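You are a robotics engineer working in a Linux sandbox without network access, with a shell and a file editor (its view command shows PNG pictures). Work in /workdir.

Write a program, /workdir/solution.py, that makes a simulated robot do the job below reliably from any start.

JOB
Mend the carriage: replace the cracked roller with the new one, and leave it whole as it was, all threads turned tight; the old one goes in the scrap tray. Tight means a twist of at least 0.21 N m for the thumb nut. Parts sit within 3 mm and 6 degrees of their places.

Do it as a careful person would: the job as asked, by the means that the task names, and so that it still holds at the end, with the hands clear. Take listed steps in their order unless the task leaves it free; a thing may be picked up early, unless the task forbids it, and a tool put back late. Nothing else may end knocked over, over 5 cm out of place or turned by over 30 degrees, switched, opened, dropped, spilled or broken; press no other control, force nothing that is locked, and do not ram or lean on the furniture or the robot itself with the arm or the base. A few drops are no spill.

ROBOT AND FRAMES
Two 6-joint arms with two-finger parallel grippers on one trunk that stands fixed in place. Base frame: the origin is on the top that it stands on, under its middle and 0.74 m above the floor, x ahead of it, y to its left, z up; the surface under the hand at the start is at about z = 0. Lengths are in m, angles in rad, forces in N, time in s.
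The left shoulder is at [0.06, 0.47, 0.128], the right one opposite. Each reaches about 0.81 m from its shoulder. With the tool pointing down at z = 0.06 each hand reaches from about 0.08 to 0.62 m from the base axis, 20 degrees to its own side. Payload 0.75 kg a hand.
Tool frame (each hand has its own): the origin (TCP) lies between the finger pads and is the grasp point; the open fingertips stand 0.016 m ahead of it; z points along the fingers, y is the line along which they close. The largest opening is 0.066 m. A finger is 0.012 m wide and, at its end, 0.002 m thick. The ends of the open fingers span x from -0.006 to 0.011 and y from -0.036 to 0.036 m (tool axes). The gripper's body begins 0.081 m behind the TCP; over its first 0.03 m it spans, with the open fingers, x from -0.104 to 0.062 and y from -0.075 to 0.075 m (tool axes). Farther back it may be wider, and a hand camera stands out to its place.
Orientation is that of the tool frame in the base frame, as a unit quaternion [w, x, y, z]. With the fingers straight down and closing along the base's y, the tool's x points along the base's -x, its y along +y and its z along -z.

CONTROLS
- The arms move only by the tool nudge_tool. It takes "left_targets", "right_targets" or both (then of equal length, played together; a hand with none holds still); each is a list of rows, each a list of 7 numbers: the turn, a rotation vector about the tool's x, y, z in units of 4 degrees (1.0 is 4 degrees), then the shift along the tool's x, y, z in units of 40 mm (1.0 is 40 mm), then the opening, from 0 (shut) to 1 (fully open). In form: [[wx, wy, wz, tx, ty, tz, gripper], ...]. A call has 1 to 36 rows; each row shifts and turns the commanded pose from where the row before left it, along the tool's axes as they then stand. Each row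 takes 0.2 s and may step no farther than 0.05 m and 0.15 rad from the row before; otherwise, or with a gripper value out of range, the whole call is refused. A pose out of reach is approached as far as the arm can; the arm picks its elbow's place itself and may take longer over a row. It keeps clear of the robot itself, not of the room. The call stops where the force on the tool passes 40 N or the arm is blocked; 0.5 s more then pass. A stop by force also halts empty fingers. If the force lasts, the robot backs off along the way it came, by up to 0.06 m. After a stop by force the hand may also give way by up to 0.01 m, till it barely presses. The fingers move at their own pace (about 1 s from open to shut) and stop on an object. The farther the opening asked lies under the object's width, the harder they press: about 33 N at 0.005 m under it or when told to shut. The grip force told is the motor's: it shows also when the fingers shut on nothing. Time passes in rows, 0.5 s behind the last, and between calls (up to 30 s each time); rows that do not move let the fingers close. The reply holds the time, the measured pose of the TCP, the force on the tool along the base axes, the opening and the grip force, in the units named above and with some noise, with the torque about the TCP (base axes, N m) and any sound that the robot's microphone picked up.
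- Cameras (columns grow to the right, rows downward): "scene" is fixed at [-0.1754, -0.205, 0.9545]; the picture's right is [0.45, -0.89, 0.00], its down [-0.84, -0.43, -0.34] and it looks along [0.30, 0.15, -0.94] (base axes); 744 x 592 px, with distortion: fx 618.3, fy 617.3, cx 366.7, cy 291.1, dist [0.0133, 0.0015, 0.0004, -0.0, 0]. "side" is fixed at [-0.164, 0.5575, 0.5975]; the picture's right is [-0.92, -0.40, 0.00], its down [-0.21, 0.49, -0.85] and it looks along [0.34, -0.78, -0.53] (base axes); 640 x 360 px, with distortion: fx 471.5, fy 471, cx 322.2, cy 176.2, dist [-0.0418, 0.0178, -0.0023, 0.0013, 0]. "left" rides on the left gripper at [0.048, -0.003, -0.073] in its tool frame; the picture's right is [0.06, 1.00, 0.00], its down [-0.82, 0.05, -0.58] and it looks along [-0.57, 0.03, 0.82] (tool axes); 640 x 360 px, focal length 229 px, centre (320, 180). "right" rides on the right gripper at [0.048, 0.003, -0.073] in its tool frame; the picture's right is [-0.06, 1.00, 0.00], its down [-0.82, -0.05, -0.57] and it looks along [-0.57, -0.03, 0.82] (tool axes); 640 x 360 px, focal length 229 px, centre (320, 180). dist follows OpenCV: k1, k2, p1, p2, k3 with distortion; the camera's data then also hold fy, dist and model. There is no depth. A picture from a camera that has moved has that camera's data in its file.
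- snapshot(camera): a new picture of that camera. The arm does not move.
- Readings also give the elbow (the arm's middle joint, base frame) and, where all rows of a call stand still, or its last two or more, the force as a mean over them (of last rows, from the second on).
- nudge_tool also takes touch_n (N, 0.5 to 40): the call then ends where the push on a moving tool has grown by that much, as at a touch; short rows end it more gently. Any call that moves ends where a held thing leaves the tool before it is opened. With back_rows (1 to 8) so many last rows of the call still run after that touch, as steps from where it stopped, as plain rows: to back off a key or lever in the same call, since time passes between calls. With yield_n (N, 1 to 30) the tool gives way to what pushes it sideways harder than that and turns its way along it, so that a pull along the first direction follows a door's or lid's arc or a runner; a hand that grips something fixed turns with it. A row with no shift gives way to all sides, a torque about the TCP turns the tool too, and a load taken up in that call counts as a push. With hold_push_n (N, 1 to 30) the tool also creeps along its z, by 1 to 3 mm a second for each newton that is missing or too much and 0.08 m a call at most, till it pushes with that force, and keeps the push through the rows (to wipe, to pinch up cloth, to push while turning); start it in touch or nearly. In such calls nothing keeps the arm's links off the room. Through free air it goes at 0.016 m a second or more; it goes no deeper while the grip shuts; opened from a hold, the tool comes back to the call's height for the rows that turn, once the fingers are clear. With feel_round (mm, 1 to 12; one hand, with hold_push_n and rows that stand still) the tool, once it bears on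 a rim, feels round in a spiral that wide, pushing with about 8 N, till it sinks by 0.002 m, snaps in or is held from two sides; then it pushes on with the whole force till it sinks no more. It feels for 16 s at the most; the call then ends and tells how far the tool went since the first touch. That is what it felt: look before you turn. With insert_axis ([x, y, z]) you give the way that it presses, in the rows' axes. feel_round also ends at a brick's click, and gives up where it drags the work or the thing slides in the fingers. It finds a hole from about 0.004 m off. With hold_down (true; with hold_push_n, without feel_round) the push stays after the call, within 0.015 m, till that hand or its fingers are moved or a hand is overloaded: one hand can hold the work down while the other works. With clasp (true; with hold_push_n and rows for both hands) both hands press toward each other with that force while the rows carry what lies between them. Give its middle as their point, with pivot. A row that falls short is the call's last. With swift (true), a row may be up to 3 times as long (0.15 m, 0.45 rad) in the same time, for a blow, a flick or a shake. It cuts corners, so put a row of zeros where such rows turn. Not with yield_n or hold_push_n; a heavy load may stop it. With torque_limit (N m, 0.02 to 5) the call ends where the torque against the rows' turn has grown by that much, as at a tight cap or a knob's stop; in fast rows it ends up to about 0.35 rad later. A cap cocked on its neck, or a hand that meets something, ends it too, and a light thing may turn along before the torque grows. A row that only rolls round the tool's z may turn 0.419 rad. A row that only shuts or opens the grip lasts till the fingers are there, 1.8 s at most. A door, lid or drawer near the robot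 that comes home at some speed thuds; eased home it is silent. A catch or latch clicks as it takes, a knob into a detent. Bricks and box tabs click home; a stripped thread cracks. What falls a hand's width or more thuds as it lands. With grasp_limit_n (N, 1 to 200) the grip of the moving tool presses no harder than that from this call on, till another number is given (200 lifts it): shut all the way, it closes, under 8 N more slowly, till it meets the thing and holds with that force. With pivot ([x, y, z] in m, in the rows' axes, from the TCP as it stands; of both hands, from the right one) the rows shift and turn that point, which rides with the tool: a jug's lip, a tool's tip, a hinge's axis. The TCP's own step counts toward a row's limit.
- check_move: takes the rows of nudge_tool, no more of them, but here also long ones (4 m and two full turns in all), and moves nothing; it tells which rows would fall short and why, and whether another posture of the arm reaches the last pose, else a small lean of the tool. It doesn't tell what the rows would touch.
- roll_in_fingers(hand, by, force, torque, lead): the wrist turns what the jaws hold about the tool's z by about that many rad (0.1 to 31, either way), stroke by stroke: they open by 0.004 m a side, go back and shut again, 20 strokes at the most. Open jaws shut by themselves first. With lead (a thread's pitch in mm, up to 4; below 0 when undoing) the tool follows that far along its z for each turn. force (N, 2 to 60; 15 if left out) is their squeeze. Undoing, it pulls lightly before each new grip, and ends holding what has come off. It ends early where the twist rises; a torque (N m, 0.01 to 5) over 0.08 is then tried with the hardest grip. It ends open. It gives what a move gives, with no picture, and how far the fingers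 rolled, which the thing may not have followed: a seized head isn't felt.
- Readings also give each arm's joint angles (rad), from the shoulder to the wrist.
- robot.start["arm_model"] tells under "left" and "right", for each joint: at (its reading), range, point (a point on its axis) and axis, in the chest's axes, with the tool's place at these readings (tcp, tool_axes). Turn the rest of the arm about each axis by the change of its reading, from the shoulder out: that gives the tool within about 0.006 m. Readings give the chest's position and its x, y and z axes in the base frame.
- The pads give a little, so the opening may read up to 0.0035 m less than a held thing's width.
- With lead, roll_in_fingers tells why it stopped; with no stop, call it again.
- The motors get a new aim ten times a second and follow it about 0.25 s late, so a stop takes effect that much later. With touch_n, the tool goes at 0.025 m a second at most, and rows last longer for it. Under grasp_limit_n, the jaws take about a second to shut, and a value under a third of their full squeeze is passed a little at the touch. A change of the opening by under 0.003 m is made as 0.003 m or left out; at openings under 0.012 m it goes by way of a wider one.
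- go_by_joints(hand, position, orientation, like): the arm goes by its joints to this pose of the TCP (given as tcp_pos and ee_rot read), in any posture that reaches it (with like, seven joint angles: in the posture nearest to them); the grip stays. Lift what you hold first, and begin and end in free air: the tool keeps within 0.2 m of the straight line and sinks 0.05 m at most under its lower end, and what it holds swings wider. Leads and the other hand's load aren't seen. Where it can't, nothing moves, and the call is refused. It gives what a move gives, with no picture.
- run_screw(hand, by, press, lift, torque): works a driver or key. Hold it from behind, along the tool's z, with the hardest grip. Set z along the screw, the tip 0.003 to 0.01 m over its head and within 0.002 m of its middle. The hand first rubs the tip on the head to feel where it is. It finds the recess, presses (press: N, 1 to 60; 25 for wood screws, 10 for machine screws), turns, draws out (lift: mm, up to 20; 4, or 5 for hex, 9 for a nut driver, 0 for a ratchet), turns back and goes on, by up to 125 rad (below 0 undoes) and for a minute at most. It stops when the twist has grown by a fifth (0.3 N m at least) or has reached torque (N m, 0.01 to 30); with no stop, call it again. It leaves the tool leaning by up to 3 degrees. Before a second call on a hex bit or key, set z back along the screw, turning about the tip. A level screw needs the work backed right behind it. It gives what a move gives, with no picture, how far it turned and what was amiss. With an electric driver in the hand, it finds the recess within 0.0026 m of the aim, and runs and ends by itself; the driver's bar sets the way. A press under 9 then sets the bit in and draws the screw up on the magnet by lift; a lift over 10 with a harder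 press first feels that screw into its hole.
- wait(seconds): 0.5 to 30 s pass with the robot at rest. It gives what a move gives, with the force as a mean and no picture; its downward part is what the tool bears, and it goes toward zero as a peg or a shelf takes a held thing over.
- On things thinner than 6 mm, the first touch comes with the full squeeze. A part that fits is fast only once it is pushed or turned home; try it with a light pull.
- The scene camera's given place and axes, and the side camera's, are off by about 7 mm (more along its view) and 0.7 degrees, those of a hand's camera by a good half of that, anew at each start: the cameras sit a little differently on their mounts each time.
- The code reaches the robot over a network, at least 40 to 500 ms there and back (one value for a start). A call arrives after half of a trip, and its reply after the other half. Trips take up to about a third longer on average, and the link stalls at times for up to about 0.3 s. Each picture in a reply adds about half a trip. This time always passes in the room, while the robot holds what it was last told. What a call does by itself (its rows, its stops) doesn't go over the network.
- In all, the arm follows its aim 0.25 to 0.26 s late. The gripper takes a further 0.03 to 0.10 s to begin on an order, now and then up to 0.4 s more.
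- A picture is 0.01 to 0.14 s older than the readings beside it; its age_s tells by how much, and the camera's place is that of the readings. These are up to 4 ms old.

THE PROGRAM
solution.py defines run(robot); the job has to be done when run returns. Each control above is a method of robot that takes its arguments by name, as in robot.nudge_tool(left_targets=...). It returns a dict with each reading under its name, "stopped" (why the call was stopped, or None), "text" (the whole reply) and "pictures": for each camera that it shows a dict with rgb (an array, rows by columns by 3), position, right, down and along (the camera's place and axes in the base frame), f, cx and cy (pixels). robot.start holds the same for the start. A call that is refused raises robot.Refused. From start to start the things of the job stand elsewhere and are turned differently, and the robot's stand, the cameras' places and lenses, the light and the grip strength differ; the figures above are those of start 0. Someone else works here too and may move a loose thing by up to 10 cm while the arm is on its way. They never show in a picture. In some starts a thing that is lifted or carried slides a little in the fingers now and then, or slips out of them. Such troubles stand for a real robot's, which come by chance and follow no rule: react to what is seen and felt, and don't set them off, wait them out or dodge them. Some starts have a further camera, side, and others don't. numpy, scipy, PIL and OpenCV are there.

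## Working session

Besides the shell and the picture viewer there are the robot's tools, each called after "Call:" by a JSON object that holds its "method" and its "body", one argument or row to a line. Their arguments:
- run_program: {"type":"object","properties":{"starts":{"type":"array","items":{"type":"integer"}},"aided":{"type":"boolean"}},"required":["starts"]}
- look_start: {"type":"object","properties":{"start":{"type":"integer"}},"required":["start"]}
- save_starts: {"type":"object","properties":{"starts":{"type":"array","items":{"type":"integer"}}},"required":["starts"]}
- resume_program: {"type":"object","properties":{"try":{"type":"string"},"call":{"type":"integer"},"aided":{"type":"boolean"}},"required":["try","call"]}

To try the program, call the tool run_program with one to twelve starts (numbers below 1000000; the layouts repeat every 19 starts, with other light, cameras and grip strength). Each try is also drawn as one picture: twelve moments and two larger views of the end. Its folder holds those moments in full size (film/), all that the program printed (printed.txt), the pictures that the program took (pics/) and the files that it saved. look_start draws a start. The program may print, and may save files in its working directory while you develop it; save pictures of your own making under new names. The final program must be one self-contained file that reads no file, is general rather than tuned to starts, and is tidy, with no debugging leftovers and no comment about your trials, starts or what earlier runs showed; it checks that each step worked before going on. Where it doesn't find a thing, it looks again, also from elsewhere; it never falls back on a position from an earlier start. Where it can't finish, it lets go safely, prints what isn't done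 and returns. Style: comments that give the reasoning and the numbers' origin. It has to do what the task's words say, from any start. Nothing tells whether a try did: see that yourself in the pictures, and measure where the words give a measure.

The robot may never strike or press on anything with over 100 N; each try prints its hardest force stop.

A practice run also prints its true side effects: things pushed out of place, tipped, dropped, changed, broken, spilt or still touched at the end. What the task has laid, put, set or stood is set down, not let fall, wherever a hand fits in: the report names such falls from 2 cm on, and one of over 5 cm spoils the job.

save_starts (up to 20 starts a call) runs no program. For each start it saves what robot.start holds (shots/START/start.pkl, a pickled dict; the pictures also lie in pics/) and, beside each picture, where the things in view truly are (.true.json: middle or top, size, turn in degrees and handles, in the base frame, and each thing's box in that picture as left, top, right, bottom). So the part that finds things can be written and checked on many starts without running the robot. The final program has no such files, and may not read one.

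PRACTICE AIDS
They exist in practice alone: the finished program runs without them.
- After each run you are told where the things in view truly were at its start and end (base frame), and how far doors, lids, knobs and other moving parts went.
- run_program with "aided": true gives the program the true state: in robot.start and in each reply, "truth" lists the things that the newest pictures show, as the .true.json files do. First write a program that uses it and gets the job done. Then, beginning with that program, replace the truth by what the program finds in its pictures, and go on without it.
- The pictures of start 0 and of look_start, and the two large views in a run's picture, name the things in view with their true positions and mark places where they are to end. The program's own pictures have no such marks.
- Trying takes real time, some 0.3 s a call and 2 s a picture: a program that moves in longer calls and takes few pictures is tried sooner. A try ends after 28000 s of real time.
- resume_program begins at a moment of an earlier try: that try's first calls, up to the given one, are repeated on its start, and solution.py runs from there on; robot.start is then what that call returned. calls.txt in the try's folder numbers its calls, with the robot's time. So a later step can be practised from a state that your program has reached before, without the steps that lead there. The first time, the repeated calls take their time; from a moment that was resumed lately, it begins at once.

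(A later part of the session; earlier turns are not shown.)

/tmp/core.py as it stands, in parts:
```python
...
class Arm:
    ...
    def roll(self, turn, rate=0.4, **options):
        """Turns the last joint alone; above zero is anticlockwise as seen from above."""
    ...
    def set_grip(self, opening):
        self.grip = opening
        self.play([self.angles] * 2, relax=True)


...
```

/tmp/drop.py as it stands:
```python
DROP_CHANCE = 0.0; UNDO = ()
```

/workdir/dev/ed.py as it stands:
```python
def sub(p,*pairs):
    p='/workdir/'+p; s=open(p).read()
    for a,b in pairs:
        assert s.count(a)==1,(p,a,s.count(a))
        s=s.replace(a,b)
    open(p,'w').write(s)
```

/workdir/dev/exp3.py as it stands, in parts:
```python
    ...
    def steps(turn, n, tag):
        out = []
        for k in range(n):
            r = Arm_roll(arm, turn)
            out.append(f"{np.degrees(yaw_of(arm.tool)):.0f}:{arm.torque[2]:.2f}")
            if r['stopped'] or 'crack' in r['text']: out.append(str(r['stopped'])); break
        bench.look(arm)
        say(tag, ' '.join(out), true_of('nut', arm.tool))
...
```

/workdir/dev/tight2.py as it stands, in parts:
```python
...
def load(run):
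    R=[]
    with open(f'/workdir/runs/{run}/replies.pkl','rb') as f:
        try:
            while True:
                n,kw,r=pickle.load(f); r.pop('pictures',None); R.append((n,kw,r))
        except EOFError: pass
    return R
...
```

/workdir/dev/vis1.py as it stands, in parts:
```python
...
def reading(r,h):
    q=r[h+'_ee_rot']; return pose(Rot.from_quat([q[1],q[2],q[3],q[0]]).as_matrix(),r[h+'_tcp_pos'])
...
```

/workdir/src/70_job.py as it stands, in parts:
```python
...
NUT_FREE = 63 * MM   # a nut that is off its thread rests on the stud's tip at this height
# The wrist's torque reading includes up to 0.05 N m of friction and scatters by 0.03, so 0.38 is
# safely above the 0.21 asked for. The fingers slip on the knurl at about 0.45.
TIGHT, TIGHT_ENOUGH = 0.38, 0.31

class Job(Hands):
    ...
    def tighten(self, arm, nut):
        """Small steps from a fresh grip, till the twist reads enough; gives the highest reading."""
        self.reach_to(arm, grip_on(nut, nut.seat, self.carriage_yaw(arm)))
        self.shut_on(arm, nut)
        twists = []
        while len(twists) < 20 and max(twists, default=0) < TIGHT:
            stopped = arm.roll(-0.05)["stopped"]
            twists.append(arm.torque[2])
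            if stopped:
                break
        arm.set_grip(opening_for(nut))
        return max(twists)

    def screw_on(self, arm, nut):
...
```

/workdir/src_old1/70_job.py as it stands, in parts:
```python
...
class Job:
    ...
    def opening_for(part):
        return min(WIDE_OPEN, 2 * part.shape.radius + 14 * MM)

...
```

Call:
{"method": "run_program", "body": {
  "starts": [208,212,213,214,215,216,217,218,219,220,221,222],
  "aided": true
}}

```text
start 208: the program ran to its end; ended at 910 s after 556 calls; force stops 0; side effects: none; picture: runs/024_start208/film.png
truly, at the start (base frame, m): roller middle [0.166, 0.1, 0.026], turned -90.0 degrees; roller middle [0.214, 0.1, 0.026], turned -90.0 degrees; roller middle [0.081, -0.168, 0.008], turned -70.0 degrees; roller middle [0.214, 0.02, 0.026], turned -90.0 degrees; cup deck middle [0.19, 0.06, 0.044], turned -90.0 degrees; rubber buffer middle [0.19, 0.13, 0.05], turned -90.0 degrees; rubber buffer middle [0.19, -0.01, 0.05], turned -90.0 degrees; thumb nut middle [0.19, 0.13, 0.065], turned -90.0 degrees; thumb nut middle [0.19, -0.01, 0.065], turned -90.0 degrees; cracked roller middle [0.166, 0.02, 0.026], turned -90.0 degrees; w scrap top [0.215, -0.254, 0.004], turned -94.0 degrees; leaflet middle [0.43, 0.164, 0.133], turned -70.0 degrees; carriage chassis middle [0.19, 0.06, 0.035], turned -90.0 degrees; scrap tray middle [0.215, -0.254, 0.013], turned -94.0 degrees
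truly, at the end (base frame, m): roller middle [0.166, 0.1, 0.026], turned -91.0 degrees; roller middle [0.214, 0.1, 0.026], turned -92.0 degrees; roller middle [0.166, 0.02, 0.026], turned -90.0 degrees; roller middle [0.214, 0.02, 0.026], turned -93.0 degrees; cup deck middle [0.19, 0.06, 0.044], turned -91.0 degrees; rubber buffer middle [0.191, 0.129, 0.05], turned -89.0 degrees; rubber buffer middle [0.19, -0.009, 0.05], turned -108.0 degrees; thumb nut middle [0.19, 0.13, 0.065], turned -52.0 degrees; thumb nut middle [0.19, -0.01, 0.065], turned 80.0 degrees; cracked roller middle [0.215, -0.254, 0.012], turned -15.0 degrees; w scrap top [0.215, -0.254, 0.004], turned -94.0 degrees; scrap tray middle [0.215, -0.254, 0.013], turned -94.0 degrees; leaflet middle [0.43, 0.164, 0.133], turned -70.0 degrees; green measure body middle [0.28, -0.725, 0.048], turned -102.0 degrees; short sight glass middle [0.155, -0.76, 0.018], turned 90.0 degrees; carriage chassis middle [0.19, 0.06, 0.035], turned -90.0 degrees
DONE call 556 sim 910.4 real 1759 cpu 38

start 212: the program ran to its end; ended at 1005 s after 609 calls; force stops 0; side effects: none; picture: runs/024_start212/film.png
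truly, at the start (base frame, m): roller middle [0.166, 0.1, 0.026], turned -90.0 degrees; roller middle [0.214, 0.1, 0.026], turned -90.0 degrees; roller middle [0.082, 0.03, 0.008], turned 119.0 degrees; roller middle [0.214, 0.02, 0.026], turned -90.0 degrees; cup deck middle [0.19, 0.06, 0.044], turned -90.0 degrees; rubber buffer middle [0.19, 0.13, 0.05], turned -90.0 degrees; rubber buffer middle [0.19, -0.01, 0.05], turned -90.0 degrees; thumb nut middle [0.19, 0.13, 0.065], turned -90.0 degrees; thumb nut middle [0.19, -0.01, 0.065], turned -90.0 degrees; cracked roller middle [0.166, 0.02, 0.026], turned -90.0 degrees; w scrap top [0.119, -0.182, 0.004], turned 141.0 degrees; leaflet middle [0.435, 0.177, 0.133], turned -103.0 degrees; scrap tray middle [0.119, -0.182, 0.013], turned 141.0 degrees; carriage chassis middle [0.19, 0.06, 0.035], turned -90.0 degrees
truly, at the end (base frame, m): roller middle [0.166, 0.1, 0.026], turned -92.0 degrees; roller middle [0.214, 0.1, 0.026], turned -90.0 degrees; roller middle [0.165, 0.021, 0.026], turned 177.0 degrees; roller middle [0.214, 0.021, 0.026], turned -93.0 degrees; cup deck middle [0.19, 0.06, 0.044], turned -90.0 degrees; rubber buffer middle [0.189, 0.131, 0.05], turned -89.0 degrees; rubber buffer middle [0.19, -0.01, 0.05], turned -81.0 degrees; thumb nut middle [0.19, 0.13, 0.065], turned -160.0 degrees; thumb nut middle [0.19, -0.01, 0.065], turned 84.0 degrees; cracked roller middle [0.118, -0.184, 0.012], turned -120.0 degrees; w scrap top [0.119, -0.182, 0.004], turned 141.0 degrees; leaflet middle [0.435, 0.177, 0.133], turned -103.0 degrees; scrap tray middle [0.119, -0.182, 0.013], turned 141.0 degrees; carriage chassis middle [0.19, 0.06, 0.035], turned -90.0 degrees
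DONE call 609 sim 1004.6 real 2011 cpu 43

start 213: the program ran to its end; ended at 964 s after 587 calls; force stops 0; side effects: none; picture: runs/024_start213/film.png
truly, at the start (base frame, m): roller middle [0.166, 0.1, 0.026], turned -90.0 degrees; roller middle [0.214, 0.1, 0.026], turned -90.0 degrees; roller middle [0.297, 0.106, 0.008], turned -116.0 degrees; roller middle [0.214, 0.02, 0.026], turned -90.0 degrees; cup deck middle [0.19, 0.06, 0.044], turned -90.0 degrees; rubber buffer middle [0.19, 0.13, 0.05], turned -90.0 degrees; rubber buffer middle [0.19, -0.01, 0.05], turned -90.0 degrees; thumb nut middle [0.19, 0.13, 0.065], turned -90.0 degrees; thumb nut middle [0.19, -0.01, 0.065], turned -90.0 degrees; cracked roller middle [0.166, 0.02, 0.026], turned -90.0 degrees; w scrap top [0.261, -0.2, 0.004], turned -92.0 degrees; leaflet middle [0.486, 0.035, 0.133], turned -87.0 degrees; scrap tray middle [0.261, -0.2, 0.013], turned -92.0 degrees; carriage chassis middle [0.19, 0.06, 0.035], turned -90.0 degrees
truly, at the end (base frame, m): roller middle [0.166, 0.1, 0.026], turned -90.0 degrees; roller middle [0.214, 0.1, 0.026], turned -89.0 degrees; roller middle [0.166, 0.02, 0.026], turned -57.0 degrees; roller middle [0.214, 0.02, 0.026], turned -90.0 degrees; cup deck middle [0.19, 0.061, 0.044], turned -90.0 degrees; rubber buffer middle [0.19, 0.13, 0.05], turned -79.0 degrees; rubber buffer middle [0.19, -0.01, 0.05], turned 166.0 degrees; thumb nut middle [0.19, 0.13, 0.065], turned 12.0 degrees; thumb nut middle [0.19, -0.01, 0.065], turned 10.0 degrees; cracked roller middle [0.267, -0.201, 0.012], turned -15.0 degrees; w scrap top [0.261, -0.2, 0.004], turned -92.0 degrees; scrap tray middle [0.261, -0.2, 0.013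], turned -92.0 degrees; green measure body middle [0.28, -0.725, 0.048], turned -102.0 degrees; carriage chassis middle [0.19, 0.06, 0.035], turned -90.0 degrees; red measure body middle [0.28, -0.815, 0.042], turned -82.0 degrees
DONE call 587 sim 963.6 real 1901 cpu 39

start 214: the program ran to its end; ended at 1081 s after 609 calls; force stops 0; side effects: none; picture: runs/024_start214/film.png
truly, at the start (base frame, m): roller middle [0.166, 0.05, 0.026], turned -90.0 degrees; roller middle [0.214, 0.05, 0.026], turned -90.0 degrees; roller middle [0.173, -0.246, 0.008], turned -166.0 degrees; roller middle [0.214, -0.03, 0.026], turned -90.0 degrees; cup deck middle [0.19, 0.01, 0.044], turned -90.0 degrees; rubber buffer middle [0.19, 0.08, 0.05], turned -90.0 degrees; rubber buffer middle [0.19, -0.06, 0.05], turned -90.0 degrees; thumb nut middle [0.19, 0.08, 0.065], turned -90.0 degrees; thumb nut middle [0.19, -0.06, 0.065], turned -90.0 degrees; cracked roller middle [0.166, -0.03, 0.026], turned -90.0 degrees; w scrap top [0.256, -0.372, 0.004], turned -90.0 degrees; leaflet middle [0.389, -0.004, 0.133], turned -79.0 degrees; carriage chassis middle [0.19, 0.01, 0.035], turned -90.0 degrees; scrap tray middle [0.256, -0.372, 0.013], turned -90.0 degrees
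truly, at the end (base frame, m): roller middle [0.167, 0.05, 0.026], turned -91.0 degrees; roller middle [0.215, 0.05, 0.026], turned -91.0 degrees; roller middle [0.166, -0.03, 0.026], turned -165.0 degrees; roller middle [0.214, -0.03, 0.026], turned -90.0 degrees; cup deck middle [0.19, 0.011, 0.044], turned -90.0 degrees; rubber buffer middle [0.191, 0.08, 0.05], turned -90.0 degrees; rubber buffer middle [0.19, -0.06, 0.05], turned -104.0 degrees; thumb nut middle [0.19, 0.08, 0.065], turned -121.0 degrees; thumb nut middle [0.19, -0.06, 0.065], turned 86.0 degrees; cracked roller middle [0.257, -0.372, 0.012], turned -164.0 degrees; w scrap top [0.256, -0.372, 0.004], turned -90.0 degrees; scrap tray middle [0.256, -0.372, 0.013], turned -90.0 degrees; green measure body middle [0.28, -0.775, 0.048], turned -102.0 degrees
DONE call 609 sim 1080.6 real 2101 cpu 38

start 215: the program ran to its end; ended at 989 s after 531 calls; force stops 0; side effects: none; picture: runs/024_start215/film.png
truly, at the start (base frame, m): roller middle [0.166, 0.0, 0.026], turned -90.0 degrees; roller middle [0.214, 0.0, 0.026], turned -90.0 degrees; roller middle [0.217, -0.223, 0.008], turned 40.0 degrees; roller middle [0.214, -0.08, 0.026], turned -90.0 degrees; cup deck middle [0.19, -0.04, 0.044], turned -90.0 degrees; rubber buffer middle [0.19, 0.03, 0.05], turned -90.0 degrees; rubber buffer middle [0.19, -0.11, 0.05], turned -90.0 degrees; thumb nut middle [0.19, 0.03, 0.065], turned -90.0 degrees; thumb nut middle [0.19, -0.11, 0.065], turned -90.0 degrees; cracked roller middle [0.166, -0.08, 0.026], turned -90.0 degrees; w scrap top [0.041, -0.154, 0.004], turned -72.0 degrees; scrap tray middle [0.041, -0.154, 0.013], turned -72.0 degrees; carriage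 chassis middle [0.19, -0.04, 0.035], turned -90.0 degrees; leaflet middle [0.449, -0.03, 0.133], turned -71.0 degrees
truly, at the end (base frame, m): roller middle [0.167, 0.0, 0.026], turned -90.0 degrees; roller middle [0.214, 0.0, 0.026], turned -90.0 degrees; roller middle [0.165, -0.08, 0.026], turned 40.0 degrees; roller middle [0.214, -0.08, 0.026], turned -91.0 degrees; cup deck middle [0.19, -0.039, 0.044], turned -90.0 degrees; rubber buffer middle [0.19, 0.03, 0.05], turned -13.0 degrees; rubber buffer middle [0.189, -0.11, 0.05], turned -91.0 degrees; thumb nut middle [0.19, 0.03, 0.065], turned 72.0 degrees; thumb nut middle [0.19, -0.11, 0.065], turned 41.0 degrees; cracked roller middle [0.042, -0.155, 0.012], turned -150.0 degrees; w scrap top [0.041, -0.154, 0.004], turned -72.0 degrees; scrap tray middle [0.041, -0.154, 0.013], turned -72.0 degrees; carriage chassis middle [0.19, -0.04, 0.035], turned -90.0 degrees
DONE call 531 sim 989.2 real 1917 cpu 33

start 216: the program ran to its end; ended at 913 s after 568 calls; force stops 0; side effects: none; picture: runs/024_start216/film.png
truly, at the start (base frame, m): roller middle [0.166, 0.1, 0.026], turned -90.0 degrees; roller middle [0.214, 0.1, 0.026], turned -90.0 degrees; roller middle [0.064, 0.082, 0.008], turned 132.0 degrees; roller middle [0.214, 0.02, 0.026], turned -90.0 degrees; cup deck middle [0.19, 0.06, 0.044], turned -90.0 degrees; rubber buffer middle [0.19, 0.13, 0.05], turned -90.0 degrees; rubber buffer middle [0.19, -0.01, 0.05], turned -90.0 degrees; thumb nut middle [0.19, 0.13, 0.065], turned -90.0 degrees; thumb nut middle [0.19, -0.01, 0.065], turned -90.0 degrees; cracked roller middle [0.166, 0.02, 0.026], turned -90.0 degrees; w scrap top [0.32, -0.231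, 0.004], turned -61.0 degrees; leaflet middle [0.388, 0.172, 0.133], turned -99.0 degrees; scrap tray middle [0.32, -0.231, 0.013], turned -61.0 degrees; carriage chassis middle [0.19, 0.06, 0.035], turned -90.0 degrees
truly, at the end (base frame, m): roller middle [0.167, 0.1, 0.026], turned -87.0 degrees; roller middle [0.215, 0.1, 0.026], turned -89.0 degrees; roller middle [0.166, 0.02, 0.026], turned 15.0 degrees; roller middle [0.214, 0.02, 0.026], turned -90.0 degrees; cup deck middle [0.191, 0.061, 0.044], turned -90.0 degrees; rubber buffer middle [0.191, 0.13, 0.05], turned -89.0 degrees; rubber buffer middle [0.19, -0.009, 0.05], turned -89.0 degrees; thumb nut middle [0.19, 0.13, 0.065], turned 95.0 degrees; thumb nut middle [0.19, -0.01, 0.065], turned -179.0 degrees; cracked roller middle [0.32, -0.236, 0.012], turned -135.0 degrees; w scrap top [0.32, -0.231, 0.004], turned -61.0 degrees; scrap tray middle [0.32, -0.231, 0.013], turned -61.0 degrees; leaflet middle [0.388, 0.172, 0.133], turned -99.0 degrees; green measure body middle [0.28, -0.725, 0.048], turned -102.0 degrees; short sight glass middle [0.155, -0.76, 0.018], turned 90.0 degrees; carriage chassis middle [0.19, 0.06, 0.035], turned -90.0 degrees
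DONE call 568 sim 912.9 real 1827 cpu 36

start 217: the program ran to its end; ended at 1063 s after 553 calls; force stops 0; side effects: none; picture: runs/024_start217/film.png
truly, at the start (base frame, m): roller middle [0.166, 0.1, 0.026], turned -90.0 degrees; roller middle [0.214, 0.1, 0.026], turned -90.0 degrees; roller middle [0.073, -0.182, 0.008], turned -26.0 degrees; roller middle [0.214, 0.02, 0.026], turned -90.0 degrees; cup deck middle [0.19, 0.06, 0.044], turned -90.0 degrees; rubber buffer middle [0.19, 0.13, 0.05], turned -90.0 degrees; rubber buffer middle [0.19, -0.01, 0.05], turned -90.0 degrees; thumb nut middle [0.19, 0.13, 0.065], turned -90.0 degrees; thumb nut middle [0.19, -0.01, 0.065], turned -90.0 degrees; cracked roller middle [0.166, 0.02, 0.026], turned -90.0 degrees; w scrap top [0.203, -0.267, 0.004], turned -82.0 degrees; leaflet middle [0.436, 0.154, 0.133], turned -83.0 degrees; carriage chassis middle [0.19, 0.06, 0.035], turned -90.0 degrees; scrap tray middle [0.203, -0.267, 0.013], turned -82.0 degrees
truly, at the end (base frame, m): roller middle [0.166, 0.101, 0.026], turned -87.0 degrees; roller middle [0.214, 0.1, 0.026], turned -89.0 degrees; roller middle [0.166, 0.021, 0.026], turned -23.0 degrees; roller middle [0.214, 0.02, 0.026], turned -87.0 degrees; cup deck middle [0.19, 0.061, 0.044], turned -90.0 degrees; rubber buffer middle [0.19, 0.131, 0.05], turned -34.0 degrees; rubber buffer middle [0.19, -0.01, 0.05], turned -88.0 degrees; thumb nut middle [0.19, 0.13, 0.065], turned 71.0 degrees; thumb nut middle [0.19, -0.01, 0.065], turned 88.0 degrees; cracked roller middle [0.205, -0.266, 0.012], turned -164.0 degrees; w scrap top [0.203, -0.267, 0.004], turned -82.0 degrees; scrap tray middle [0.203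, -0.267, 0.013], turned -82.0 degrees; leaflet middle [0.436, 0.154, 0.133], turned -83.0 degrees; carriage chassis middle [0.19, 0.06, 0.035], turned -90.0 degrees
DONE call 553 sim 1062.4 real 2067 cpu 35

start 218: the program ran to its end; ended at 905 s after 549 calls; force stops 0; side effects: none; picture: runs/024_start218/film.png
truly, at the start (base frame, m): roller middle [0.166, 0.05, 0.026], turned -90.0 degrees; roller middle [0.214, 0.05, 0.026], turned -90.0 degrees; roller middle [0.148, -0.187, 0.008], turned -180.0 degrees; roller middle [0.214, -0.03, 0.026], turned -90.0 degrees; cup deck middle [0.19, 0.01, 0.044], turned -90.0 degrees; rubber buffer middle [0.19, 0.08, 0.05], turned -90.0 degrees; rubber buffer middle [0.19, -0.06, 0.05], turned -90.0 degrees; thumb nut middle [0.19, 0.08, 0.065], turned -90.0 degrees; thumb nut middle [0.19, -0.06, 0.065], turned -90.0 degrees; cracked roller middle [0.166, -0.03, 0.026], turned -90.0 degrees; w scrap top [0.298, -0.365, 0.004], turned -82.0 degrees; leaflet middle [0.451, 0.085, 0.133], turned -95.0 degrees; carriage chassis middle [0.19, 0.01, 0.035], turned -90.0 degrees; scrap tray middle [0.298, -0.365, 0.013], turned -82.0 degrees
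truly, at the end (base frame, m): roller middle [0.166, 0.05, 0.026], turned -90.0 degrees; roller middle [0.214, 0.05, 0.026], turned -90.0 degrees; roller middle [0.166, -0.03, 0.026], turned -180.0 degrees; roller middle [0.214, -0.03, 0.026], turned -91.0 degrees; cup deck middle [0.191, 0.01, 0.044], turned -90.0 degrees; rubber buffer middle [0.19, 0.081, 0.05], turned -88.0 degrees; rubber buffer middle [0.19, -0.06, 0.05], turned -16.0 degrees; thumb nut middle [0.19, 0.08, 0.065], turned 87.0 degrees; thumb nut middle [0.19, -0.06, 0.065], turned 16.0 degrees; cracked roller middle [0.297, -0.364, 0.012], turned -165.0 degrees; w scrap top [0.298, -0.365, 0.004], turned -82.0 degrees; scrap tray middle [0.298, -0.365, 0.013], turned -82.0 degrees; leaflet middle [0.451, 0.085, 0.133], turned -95.0 degrees
DONE call 549 sim 905.3 real 1772 cpu 36

start 219: the program ran to its end; ended at 929 s after 521 calls; force stops 0; side effects: none; picture: runs/024_start219/film.png
truly, at the start (base frame, m): roller middle [0.166, 0.1, 0.026], turned -90.0 degrees; roller middle [0.214, 0.1, 0.026], turned -90.0 degrees; roller middle [0.272, -0.041, 0.008], turned -139.0 degrees; roller middle [0.214, 0.02, 0.026], turned -90.0 degrees; cup deck middle [0.19, 0.06, 0.044], turned -90.0 degrees; rubber buffer middle [0.19, 0.13, 0.05], turned -90.0 degrees; rubber buffer middle [0.19, -0.01, 0.05], turned -90.0 degrees; thumb nut middle [0.19, 0.13, 0.065], turned -90.0 degrees; thumb nut middle [0.19, -0.01, 0.065], turned -90.0 degrees; cracked roller middle [0.166, 0.02, 0.026], turned -90.0 degrees; w scrap top [0.293, -0.305, 0.004], turned -126.0 degrees; leaflet middle [0.444, 0.186, 0.133], turned -93.0 degrees; carriage chassis middle [0.19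, 0.06, 0.035], turned -90.0 degrees; scrap tray middle [0.293, -0.305, 0.013], turned -126.0 degrees
truly, at the end (base frame, m): roller middle [0.167, 0.1, 0.026], turned -90.0 degrees; roller middle [0.215, 0.1, 0.026], turned -89.0 degrees; roller middle [0.166, 0.02, 0.026], turned 133.0 degrees; roller middle [0.214, 0.02, 0.026], turned -89.0 degrees; cup deck middle [0.19, 0.061, 0.044], turned -90.0 degrees; rubber buffer middle [0.191, 0.129, 0.05], turned -89.0 degrees; rubber buffer middle [0.19, -0.01, 0.05], turned -90.0 degrees; thumb nut middle [0.19, 0.13, 0.065], turned 73.0 degrees; thumb nut middle [0.19, -0.01, 0.065], turned 89.0 degrees; cracked roller middle [0.297, -0.307, 0.012], turned -46.0 degrees; w scrap top [0.293, -0.305, 0.004], turned -126.0 degrees; scrap tray middle [0.293, -0.305, 0.013], turned -126.0 degrees; leaflet middle [0.444, 0.186, 0.133], turned -93.0 degrees; green measure body middle [0.28, -0.725, 0.048], turned -102.0 degrees; short sight glass middle [0.155, -0.76, 0.018], turned 90.0 degrees; carriage chassis middle [0.19, 0.06, 0.035], turned -90.0 degrees
DONE call 521 sim 928.8 real 1814 cpu 33

start 220: the program ran to its end; ended at 839 s after 507 calls; force stops 0; side effects: none; picture: runs/024_start220/film.png
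truly, at the start (base frame, m): roller middle [0.166, 0.05, 0.026], turned -90.0 degrees; roller middle [0.214, 0.05, 0.026], turned -90.0 degrees; roller middle [0.277, -0.093, 0.008], turned 71.0 degrees; roller middle [0.214, -0.03, 0.026], turned -90.0 degrees; cup deck middle [0.19, 0.01, 0.044], turned -90.0 degrees; rubber buffer middle [0.19, 0.08, 0.05], turned -90.0 degrees; rubber buffer middle [0.19, -0.06, 0.05], turned -90.0 degrees; thumb nut middle [0.19, 0.08, 0.065], turned -90.0 degrees; thumb nut middle [0.19, -0.06, 0.065], turned -90.0 degrees; cracked roller middle [0.166, -0.03, 0.026], turned -90.0 degrees; w scrap top [0.098, -0.299, 0.004], turned -122.0 degrees; leaflet middle [0.474, -0.108, 0.133], turned -80.0 degrees; carriage chassis middle [0.19, 0.01, 0.035], turned -90.0 degrees; scrap tray middle [0.098, -0.299, 0.013], turned -122.0 degrees
truly, at the end (base frame, m): roller middle [0.166, 0.05, 0.026], turned -88.0 degrees; roller middle [0.214, 0.05, 0.026], turned -89.0 degrees; roller middle [0.166, -0.03, 0.026], turned 25.0 degrees; roller middle [0.214, -0.03, 0.026], turned -90.0 degrees; cup deck middle [0.19, 0.011, 0.044], turned -90.0 degrees; rubber buffer middle [0.191, 0.079, 0.05], turned -87.0 degrees; rubber buffer middle [0.19, -0.06, 0.05], turned -105.0 degrees; thumb nut middle [0.19, 0.08, 0.065], turned 70.0 degrees; thumb nut middle [0.19, -0.06, 0.065], turned 98.0 degrees; cracked roller middle [0.102, -0.302, 0.012], turned -26.0 degrees; w scrap top [0.098, -0.299, 0.004], turned -122.0 degrees; scrap tray middle [0.098, -0.299, 0.013], turned -122.0 degrees; green measure body middle [0.28, -0.775, 0.048], turned -102.0 degrees; leaflet middle [0.474, -0.108, 0.133], turned -80.0 degrees
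DONE call 507 sim 838.8 real 1687 cpu 34

start 221: the program ran to its end; ended at 1018 s after 596 calls; force stops 0; side effects: none; picture: runs/024_start221/film.png
truly, at the start (base frame, m): roller middle [0.116, 0.05, 0.026], turned -90.0 degrees; roller middle [0.164, 0.05, 0.026], turned -90.0 degrees; roller middle [0.047, -0.084, 0.008], turned 75.0 degrees; roller middle [0.164, -0.03, 0.026], turned -90.0 degrees; cup deck middle [0.14, 0.01, 0.044], turned -90.0 degrees; rubber buffer middle [0.14, 0.08, 0.05], turned -90.0 degrees; rubber buffer middle [0.14, -0.06, 0.05], turned -90.0 degrees; thumb nut middle [0.14, 0.08, 0.065], turned -90.0 degrees; thumb nut middle [0.14, -0.06, 0.065], turned -90.0 degrees; cracked roller middle [0.116, -0.03, 0.026], turned -90.0 degrees; w scrap top [0.181, -0.232, 0.004], turned -80.0 degrees; scrap tray middle [0.181, -0.232, 0.013], turned -80.0 degrees; leaflet middle [0.337, 0.128, 0.133], turned -90.0 degrees
truly, at the end (base frame, m): roller middle [0.117, 0.05, 0.026], turned -91.0 degrees; roller middle [0.165, 0.05, 0.026], turned -90.0 degrees; roller middle [0.116, -0.03, 0.026], turned -135.0 degrees; roller middle [0.164, -0.03, 0.026], turned -90.0 degrees; cup deck middle [0.14, 0.009, 0.044], turned -91.0 degrees; rubber buffer middle [0.141, 0.08, 0.05], turned -91.0 degrees; rubber buffer middle [0.139, -0.061, 0.05], turned -91.0 degrees; thumb nut middle [0.14, 0.08, 0.065], turned -31.0 degrees; thumb nut middle [0.14, -0.06, 0.065], turned 62.0 degrees; cracked roller middle [0.183, -0.232, 0.012], turned -164.0 degrees; w scrap top [0.181, -0.232, 0.004], turned -80.0 degrees; scrap tray middle [0.181, -0.232, 0.013], turned -80.0 degrees; leaflet middle [0.337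, 0.128, 0.133], turned -90.0 degrees; green measure body middle [0.23, -0.775, 0.048], turned -102.0 degrees
DONE call 596 sim 1017.5 real 2026 cpu 39

start 222: the program ran to its end; ended at 866 s after 525 calls; force stops 0; side effects: none; picture: runs/024_start222/film.png
truly, at the start (base frame, m): roller middle [0.166, 0.1, 0.026], turned -90.0 degrees; roller middle [0.214, 0.1, 0.026], turned -90.0 degrees; roller middle [0.315, 0.182, 0.008], turned -26.0 degrees; roller middle [0.214, 0.02, 0.026], turned -90.0 degrees; cup deck middle [0.19, 0.06, 0.044], turned -90.0 degrees; rubber buffer middle [0.19, 0.13, 0.05], turned -90.0 degrees; rubber buffer middle [0.19, -0.01, 0.05], turned -90.0 degrees; thumb nut middle [0.19, 0.13, 0.065], turned -90.0 degrees; thumb nut middle [0.19, -0.01, 0.065], turned -90.0 degrees; cracked roller middle [0.166, 0.02, 0.026], turned -90.0 degrees; w scrap top [0.224, -0.179, 0.004], turned 0.0 degrees; leaflet middle [0.516, 0.062, 0.133], turned -88.0 degrees; scrap tray middle [0.224, -0.179, 0.013], turned 0.0 degrees; carriage chassis middle [0.19, 0.06, 0.035], turned -90.0 degrees
truly, at the end (base frame, m): roller middle [0.166, 0.1, 0.026], turned -90.0 degrees; roller middle [0.214, 0.1, 0.026], turned -90.0 degrees; roller middle [0.166, 0.02, 0.026], turned -27.0 degrees; roller middle [0.214, 0.02, 0.026], turned -91.0 degrees; cup deck middle [0.19, 0.06, 0.044], turned -90.0 degrees; rubber buffer middle [0.19, 0.13, 0.05], turned -89.0 degrees; rubber buffer middle [0.19, -0.011, 0.05], turned -90.0 degrees; thumb nut middle [0.19, 0.13, 0.065], turned 59.0 degrees; thumb nut middle [0.19, -0.01, 0.065], turned -15.0 degrees; cracked roller middle [0.229, -0.179, 0.012], turned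 -91.0 degrees; w scrap top [0.224, -0.179, 0.004], turned 0.0 degrees; scrap tray middle [0.224, -0.179, 0.013], turned 0.0 degrees; green measure body middle [0.28, -0.725, 0.048], turned -102.0 degrees; carriage chassis middle [0.19, 0.06, 0.035], turned -90.0 degrees; red measure body middle [0.28, -0.815, 0.042], turned -82.0 degrees
DONE call 525 sim 866.4 real 1725 cpu 34
```

```bash
cd /workdir; grep -E "trying|twists" runs/024_start*/log.txt | sed -e 's/runs.024_start//' -e 's/log.txt://' -e 's/true.*//' | cut -c1-150; sed -n '/slipped/,/SET_DOWN/p' runs/024_start208/log.txt | grep -E "locate|TAKE|trying|held" | cut -c1-200 | head -14
```

```text
208/[454 752s]   twists [0.24 0.44] 
208/[553 901s]   twists [0.13 0.27 0.39] 
212/[471 770s]   twists [0.41] 
212/the left thumb nut does not show where it was; trying again
212/the left thumb nut slipped out of the fingers; trying again
212/[606 997s]   twists [0.15 0.07 0.18 0.03 0.06 0.12 0.09 0.15 0.23 0.43] 
213/the right buffer has slid in the fingers; trying again
213/[509 830s]   twists [0.21 0.38] 
213/[584 957s]   twists [0.28 0.34 0.54] 
214/[506 904s]   twists [0.31 0.33 0.27 0.23 0.16 0.19 0.15 0.46] 
214/[606 1073s]   twists [0.27 0.1  0.2  0.17 0.34 0.38] 
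215/[448 830s]   twists [0.29 0.35 0.47] 
215/[528 981s]   twists [0.32 0.41] 
216/[485 768s]   twists [0.13 0.17 0.07 0.09 0.15 0.42] 
216/[565 906s]   twists [0.23 0.18 0.33 0.33 0.43] 
217/the left buffer slipped out of the fingers; trying again
217/[445 867s]   twists [0.25 0.22 0.17 0.2  0.22 0.27 0.42] 
217/[550 1054s]   twists [0.19 0.14 0.12 0.23 0.11 0.18 0.17 0.25 0.16 0.23 0.19 0.34 0.32 0.51] 
218/[453 745s]   twists [0.19 0.54] 
218/the left thumb nut does not show where it was; trying again
218/[546 898s]   twists [0.21 0.26 0.23 0.18 0.27 0.32 0.27 0.47] 
219/[444 784s]   twists [0.09 0.29 0.25 0.28 0.19 0.35 0.41] 
219/[518 922s]   twists [0.34 0.42] 
220/[428 703s]   twists [0.21 0.25 0.22 0.45] 
220/[504 832s]   twists [0.23 0.45] 
221/[492 842s]   twists [0.26 0.12 0.2  0.27 0.33 0.41] 
221/[593 1007s]   twists [0.08 0.12 0.15 0.16 0.22 0.25 0.17 0.21 0.25 0.26 0.21 0.29 0.25 0.18 0.19 0.26 0.4 ] 
222/[440 726s]   twists [0.46] 
222/[522 860s]   twists [0.31 0.3  0.23 0.14 0.24 0.43] 
```

```bash
cd /workdir && cat > /tmp/tw.py <<'EOF'
import pickle,re,sys,glob,numpy as np
np.set_printoptions(precision=2,suppress=True,linewidth=220)
out=[]
for d in sorted(glob.glob(sys.argv[1])):
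    R=[]
    with open(d+'/replies.pkl','rb') as f:
        while True:
            try: n,kw,r=pickle.load(f)
            except Exception: break
            r.pop('pictures',None); R.append((n,kw,r))
    for l in open(d+'/log.txt'):
        m=re.match(r'\[(\d+) \d+s\]\s+twists \[(.*?)\]',l)
        if m:
            n,k=int(m[1]),len(m[2].split()); s=[x[:-8] for x in R[n][1] if x.endswith('_targets')][0]
            idx=range(n-1-k,n+1)
            T=np.array([R[i][2][s+'_torque'][2] for i in idx]); a=np.array([R[i][2][s+'_joint angles'][6] for i in idx])*(1 if s=='left' else -1)
            op=np.array([R[i][2][s+'_opening'] for i in idx])
            cmd=np.r_[0,-0.05*np.arange(1,k+1),-0.05*k]; lag=(a-a[0])-cmd
            out.append((d,s,T,lag,op))
            if len(sys.argv)>2: print(d[-3:],s,'T  ',T); print('         lag',(lag*1000).round(), R[n-1][2][s+'_grasp_force'])
pickle.dump(out,open('/tmp/tw.pkl','wb'))
EOF
python3 /tmp/tw.py 'runs/024_start*' v
```

```text
208 right T   [-0.01  0.24  0.44  0.03]
         lag [ 0. 18. 30.  7.] 32.9
208 left T   [-0.02  0.13  0.27  0.39 -0.06]
         lag [ 0.  1. 15. 16. -2.] 33.6
212 right T   [0.02 0.41 0.  ]
         lag [ 0. 27.  6.] 32.8
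212 left T   [-0.03  0.15  0.07  0.18  0.03  0.06  0.12  0.09  0.15  0.23  0.43 -0.02]
         lag [ 0. 11.  5. 15.  8.  4. 17.  6. 14. 20. 23.  4.] 32.4
213 right T   [-0.05  0.21  0.38  0.  ]
         lag [ 0. 10. 13.  2.] 33.0
213 left T   [-0.02  0.28  0.34  0.54  0.  ]
         lag [ 0. 18. 18. 26.  8.] 33.2
214 right T   [-0.01  0.31  0.33  0.27  0.23  0.16  0.19  0.15  0.46  0.01]
         lag [ 0. 18. 18. 22. 20. 14. 15. 18. 24.  9.] 32.9
214 left T   [0.05 0.27 0.1  0.2  0.17 0.34 0.38 0.01]
         lag [ 0. 18.  6. 12. 15. 18. 19.  5.] 33.5
215 right T   [0.03 0.29 0.35 0.47 0.04]
         lag [ 0. 15. 25. 27. 12.] 33.1
215 left T   [ 0.08  0.32  0.41 -0.03]
         lag [ 0. 15. 20. -3.] 32.6
216 right T   [-0.09  0.13  0.17  0.07  0.09  0.15  0.42 -0.01]
         lag [ 0. 13. 11. 13.  6. 19. 22.  6.] 33.4
216 left T   [0.   0.23 0.18 0.33 0.33 0.43 0.02]
         lag [ 0. 15. 11. 13. 18. 24.  5.] 32.9
217 right T   [0.   0.25 0.22 0.17 0.2  0.22 0.27 0.42 0.05]
         lag [ 0. 17.  9. 16. 10. 16. 21. 18.  3.] 33.4
217 left T   [0.08 0.19 0.14 0.12 0.23 0.11 0.18 0.17 0.25 0.16 0.23 0.19 0.34 0.32 0.51 0.07]
         lag [ 0. 17. 15. 12. 24. 16. 16. 26. 14. 21. 17. 21. 22. 32. 25.  6.] 32.8
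218 right T   [0.03 0.19 0.54 0.02]
         lag [ 0. 15. 21.  4.] 32.8
218 left T   [0.05 0.21 0.26 0.23 0.18 0.27 0.32 0.27 0.47 0.09]
         lag [ 0. 20. 16. 14. 18. 23. 28. 22. 28.  9.] 33.4
219 right T   [0.02 0.09 0.29 0.25 0.28 0.19 0.35 0.41 0.04]
         lag [ 0. 17. 16. 21. 20. 20. 24. 24. 11.] 33.3
219 left T   [0.02 0.34 0.42 0.01]
         lag [ 0. 22. 25.  9.] 33.1
220 right T   [0.05 0.21 0.25 0.22 0.45 0.02]
         lag [ 0.  6. 18.  9. 24.  8.] 32.8
220 left T   [-0.04  0.23  0.45  0.01]
         lag [ 0. 17. 16. 13.] 32.6
221 right T   [-0.05  0.26  0.12  0.2   0.27  0.33  0.41  0.02]
         lag [ 0. 18. 11. 19. 18. 21. 26. 10.] 32.7
221 left T   [0.01 0.08 0.12 0.15 0.16 0.22 0.25 0.17 0.21 0.25 0.26 0.21 0.29 0.25 0.18 0.19 0.26 0.4  0.04]
         lag [ 0.  1.  4.  8.  6. 12. 10.  8. 11. 12.  6. 12. 10. 13.  3.  5. 13. 17. 10.] 32.7
222 right T   [-0.03  0.46  0.01]
         lag [ 0. 15.  3.] 33.3
222 left T   [0.   0.31 0.3  0.23 0.14 0.24 0.43 0.05]
         lag [ 0. 12.  6. 17.  8. 11. 17.  9.] 32.7
```

```bash
cd /workdir && python3 - <<'EOF'
import sys; sys.path.insert(0,'dev')
from ed import sub
sub('src/70_job.py',
("""# The wrist's torque reading includes up to 0.05 N m of friction and scatters by 0.03, so 0.38 is
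# safely above the 0.21 asked for. The fingers slip on the knurl at about 0.45.
""","""# The wrist's torque reading includes up to 0.1 N m of friction, and a mean of three scatters by
# 0.03, so 0.38 is safely above the 0.21 asked for. The fingers slip on the knurl at about 0.45.
"""),
('''till the twist reads enough; gives the highest reading."""''','''till the twist stays high; gives its highest mean over three steps."""'''),
("""        twists = []
        while len(twists) < 20 and max(twists, default=0) < TIGHT:
            stopped = arm.roll(-0.05)["stopped"]
            twists.append(arm.torque[2])
            if stopped:
                break
        arm.set_grip(opening_for(nut))
        return max(twists)
""","""        twists, highest = [], 0.0
        while len(twists) < 20 and highest < TIGHT:
            stopped = arm.roll(-0.05)["stopped"]
            twists.append(arm.torque[2])
            highest = max(highest, sum(twists[-3:]) / 3)
            if stopped:
                break
        arm.set_grip(opening_for(nut))
        return highest
"""))
EOF
printf "DROP_CHANCE = 0.0; UNDO = range(223, 229)\n" > /tmp/drop.py; dev/build.sh dev/devtools.py /tmp/drop.py
```

```text
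(no output)
```

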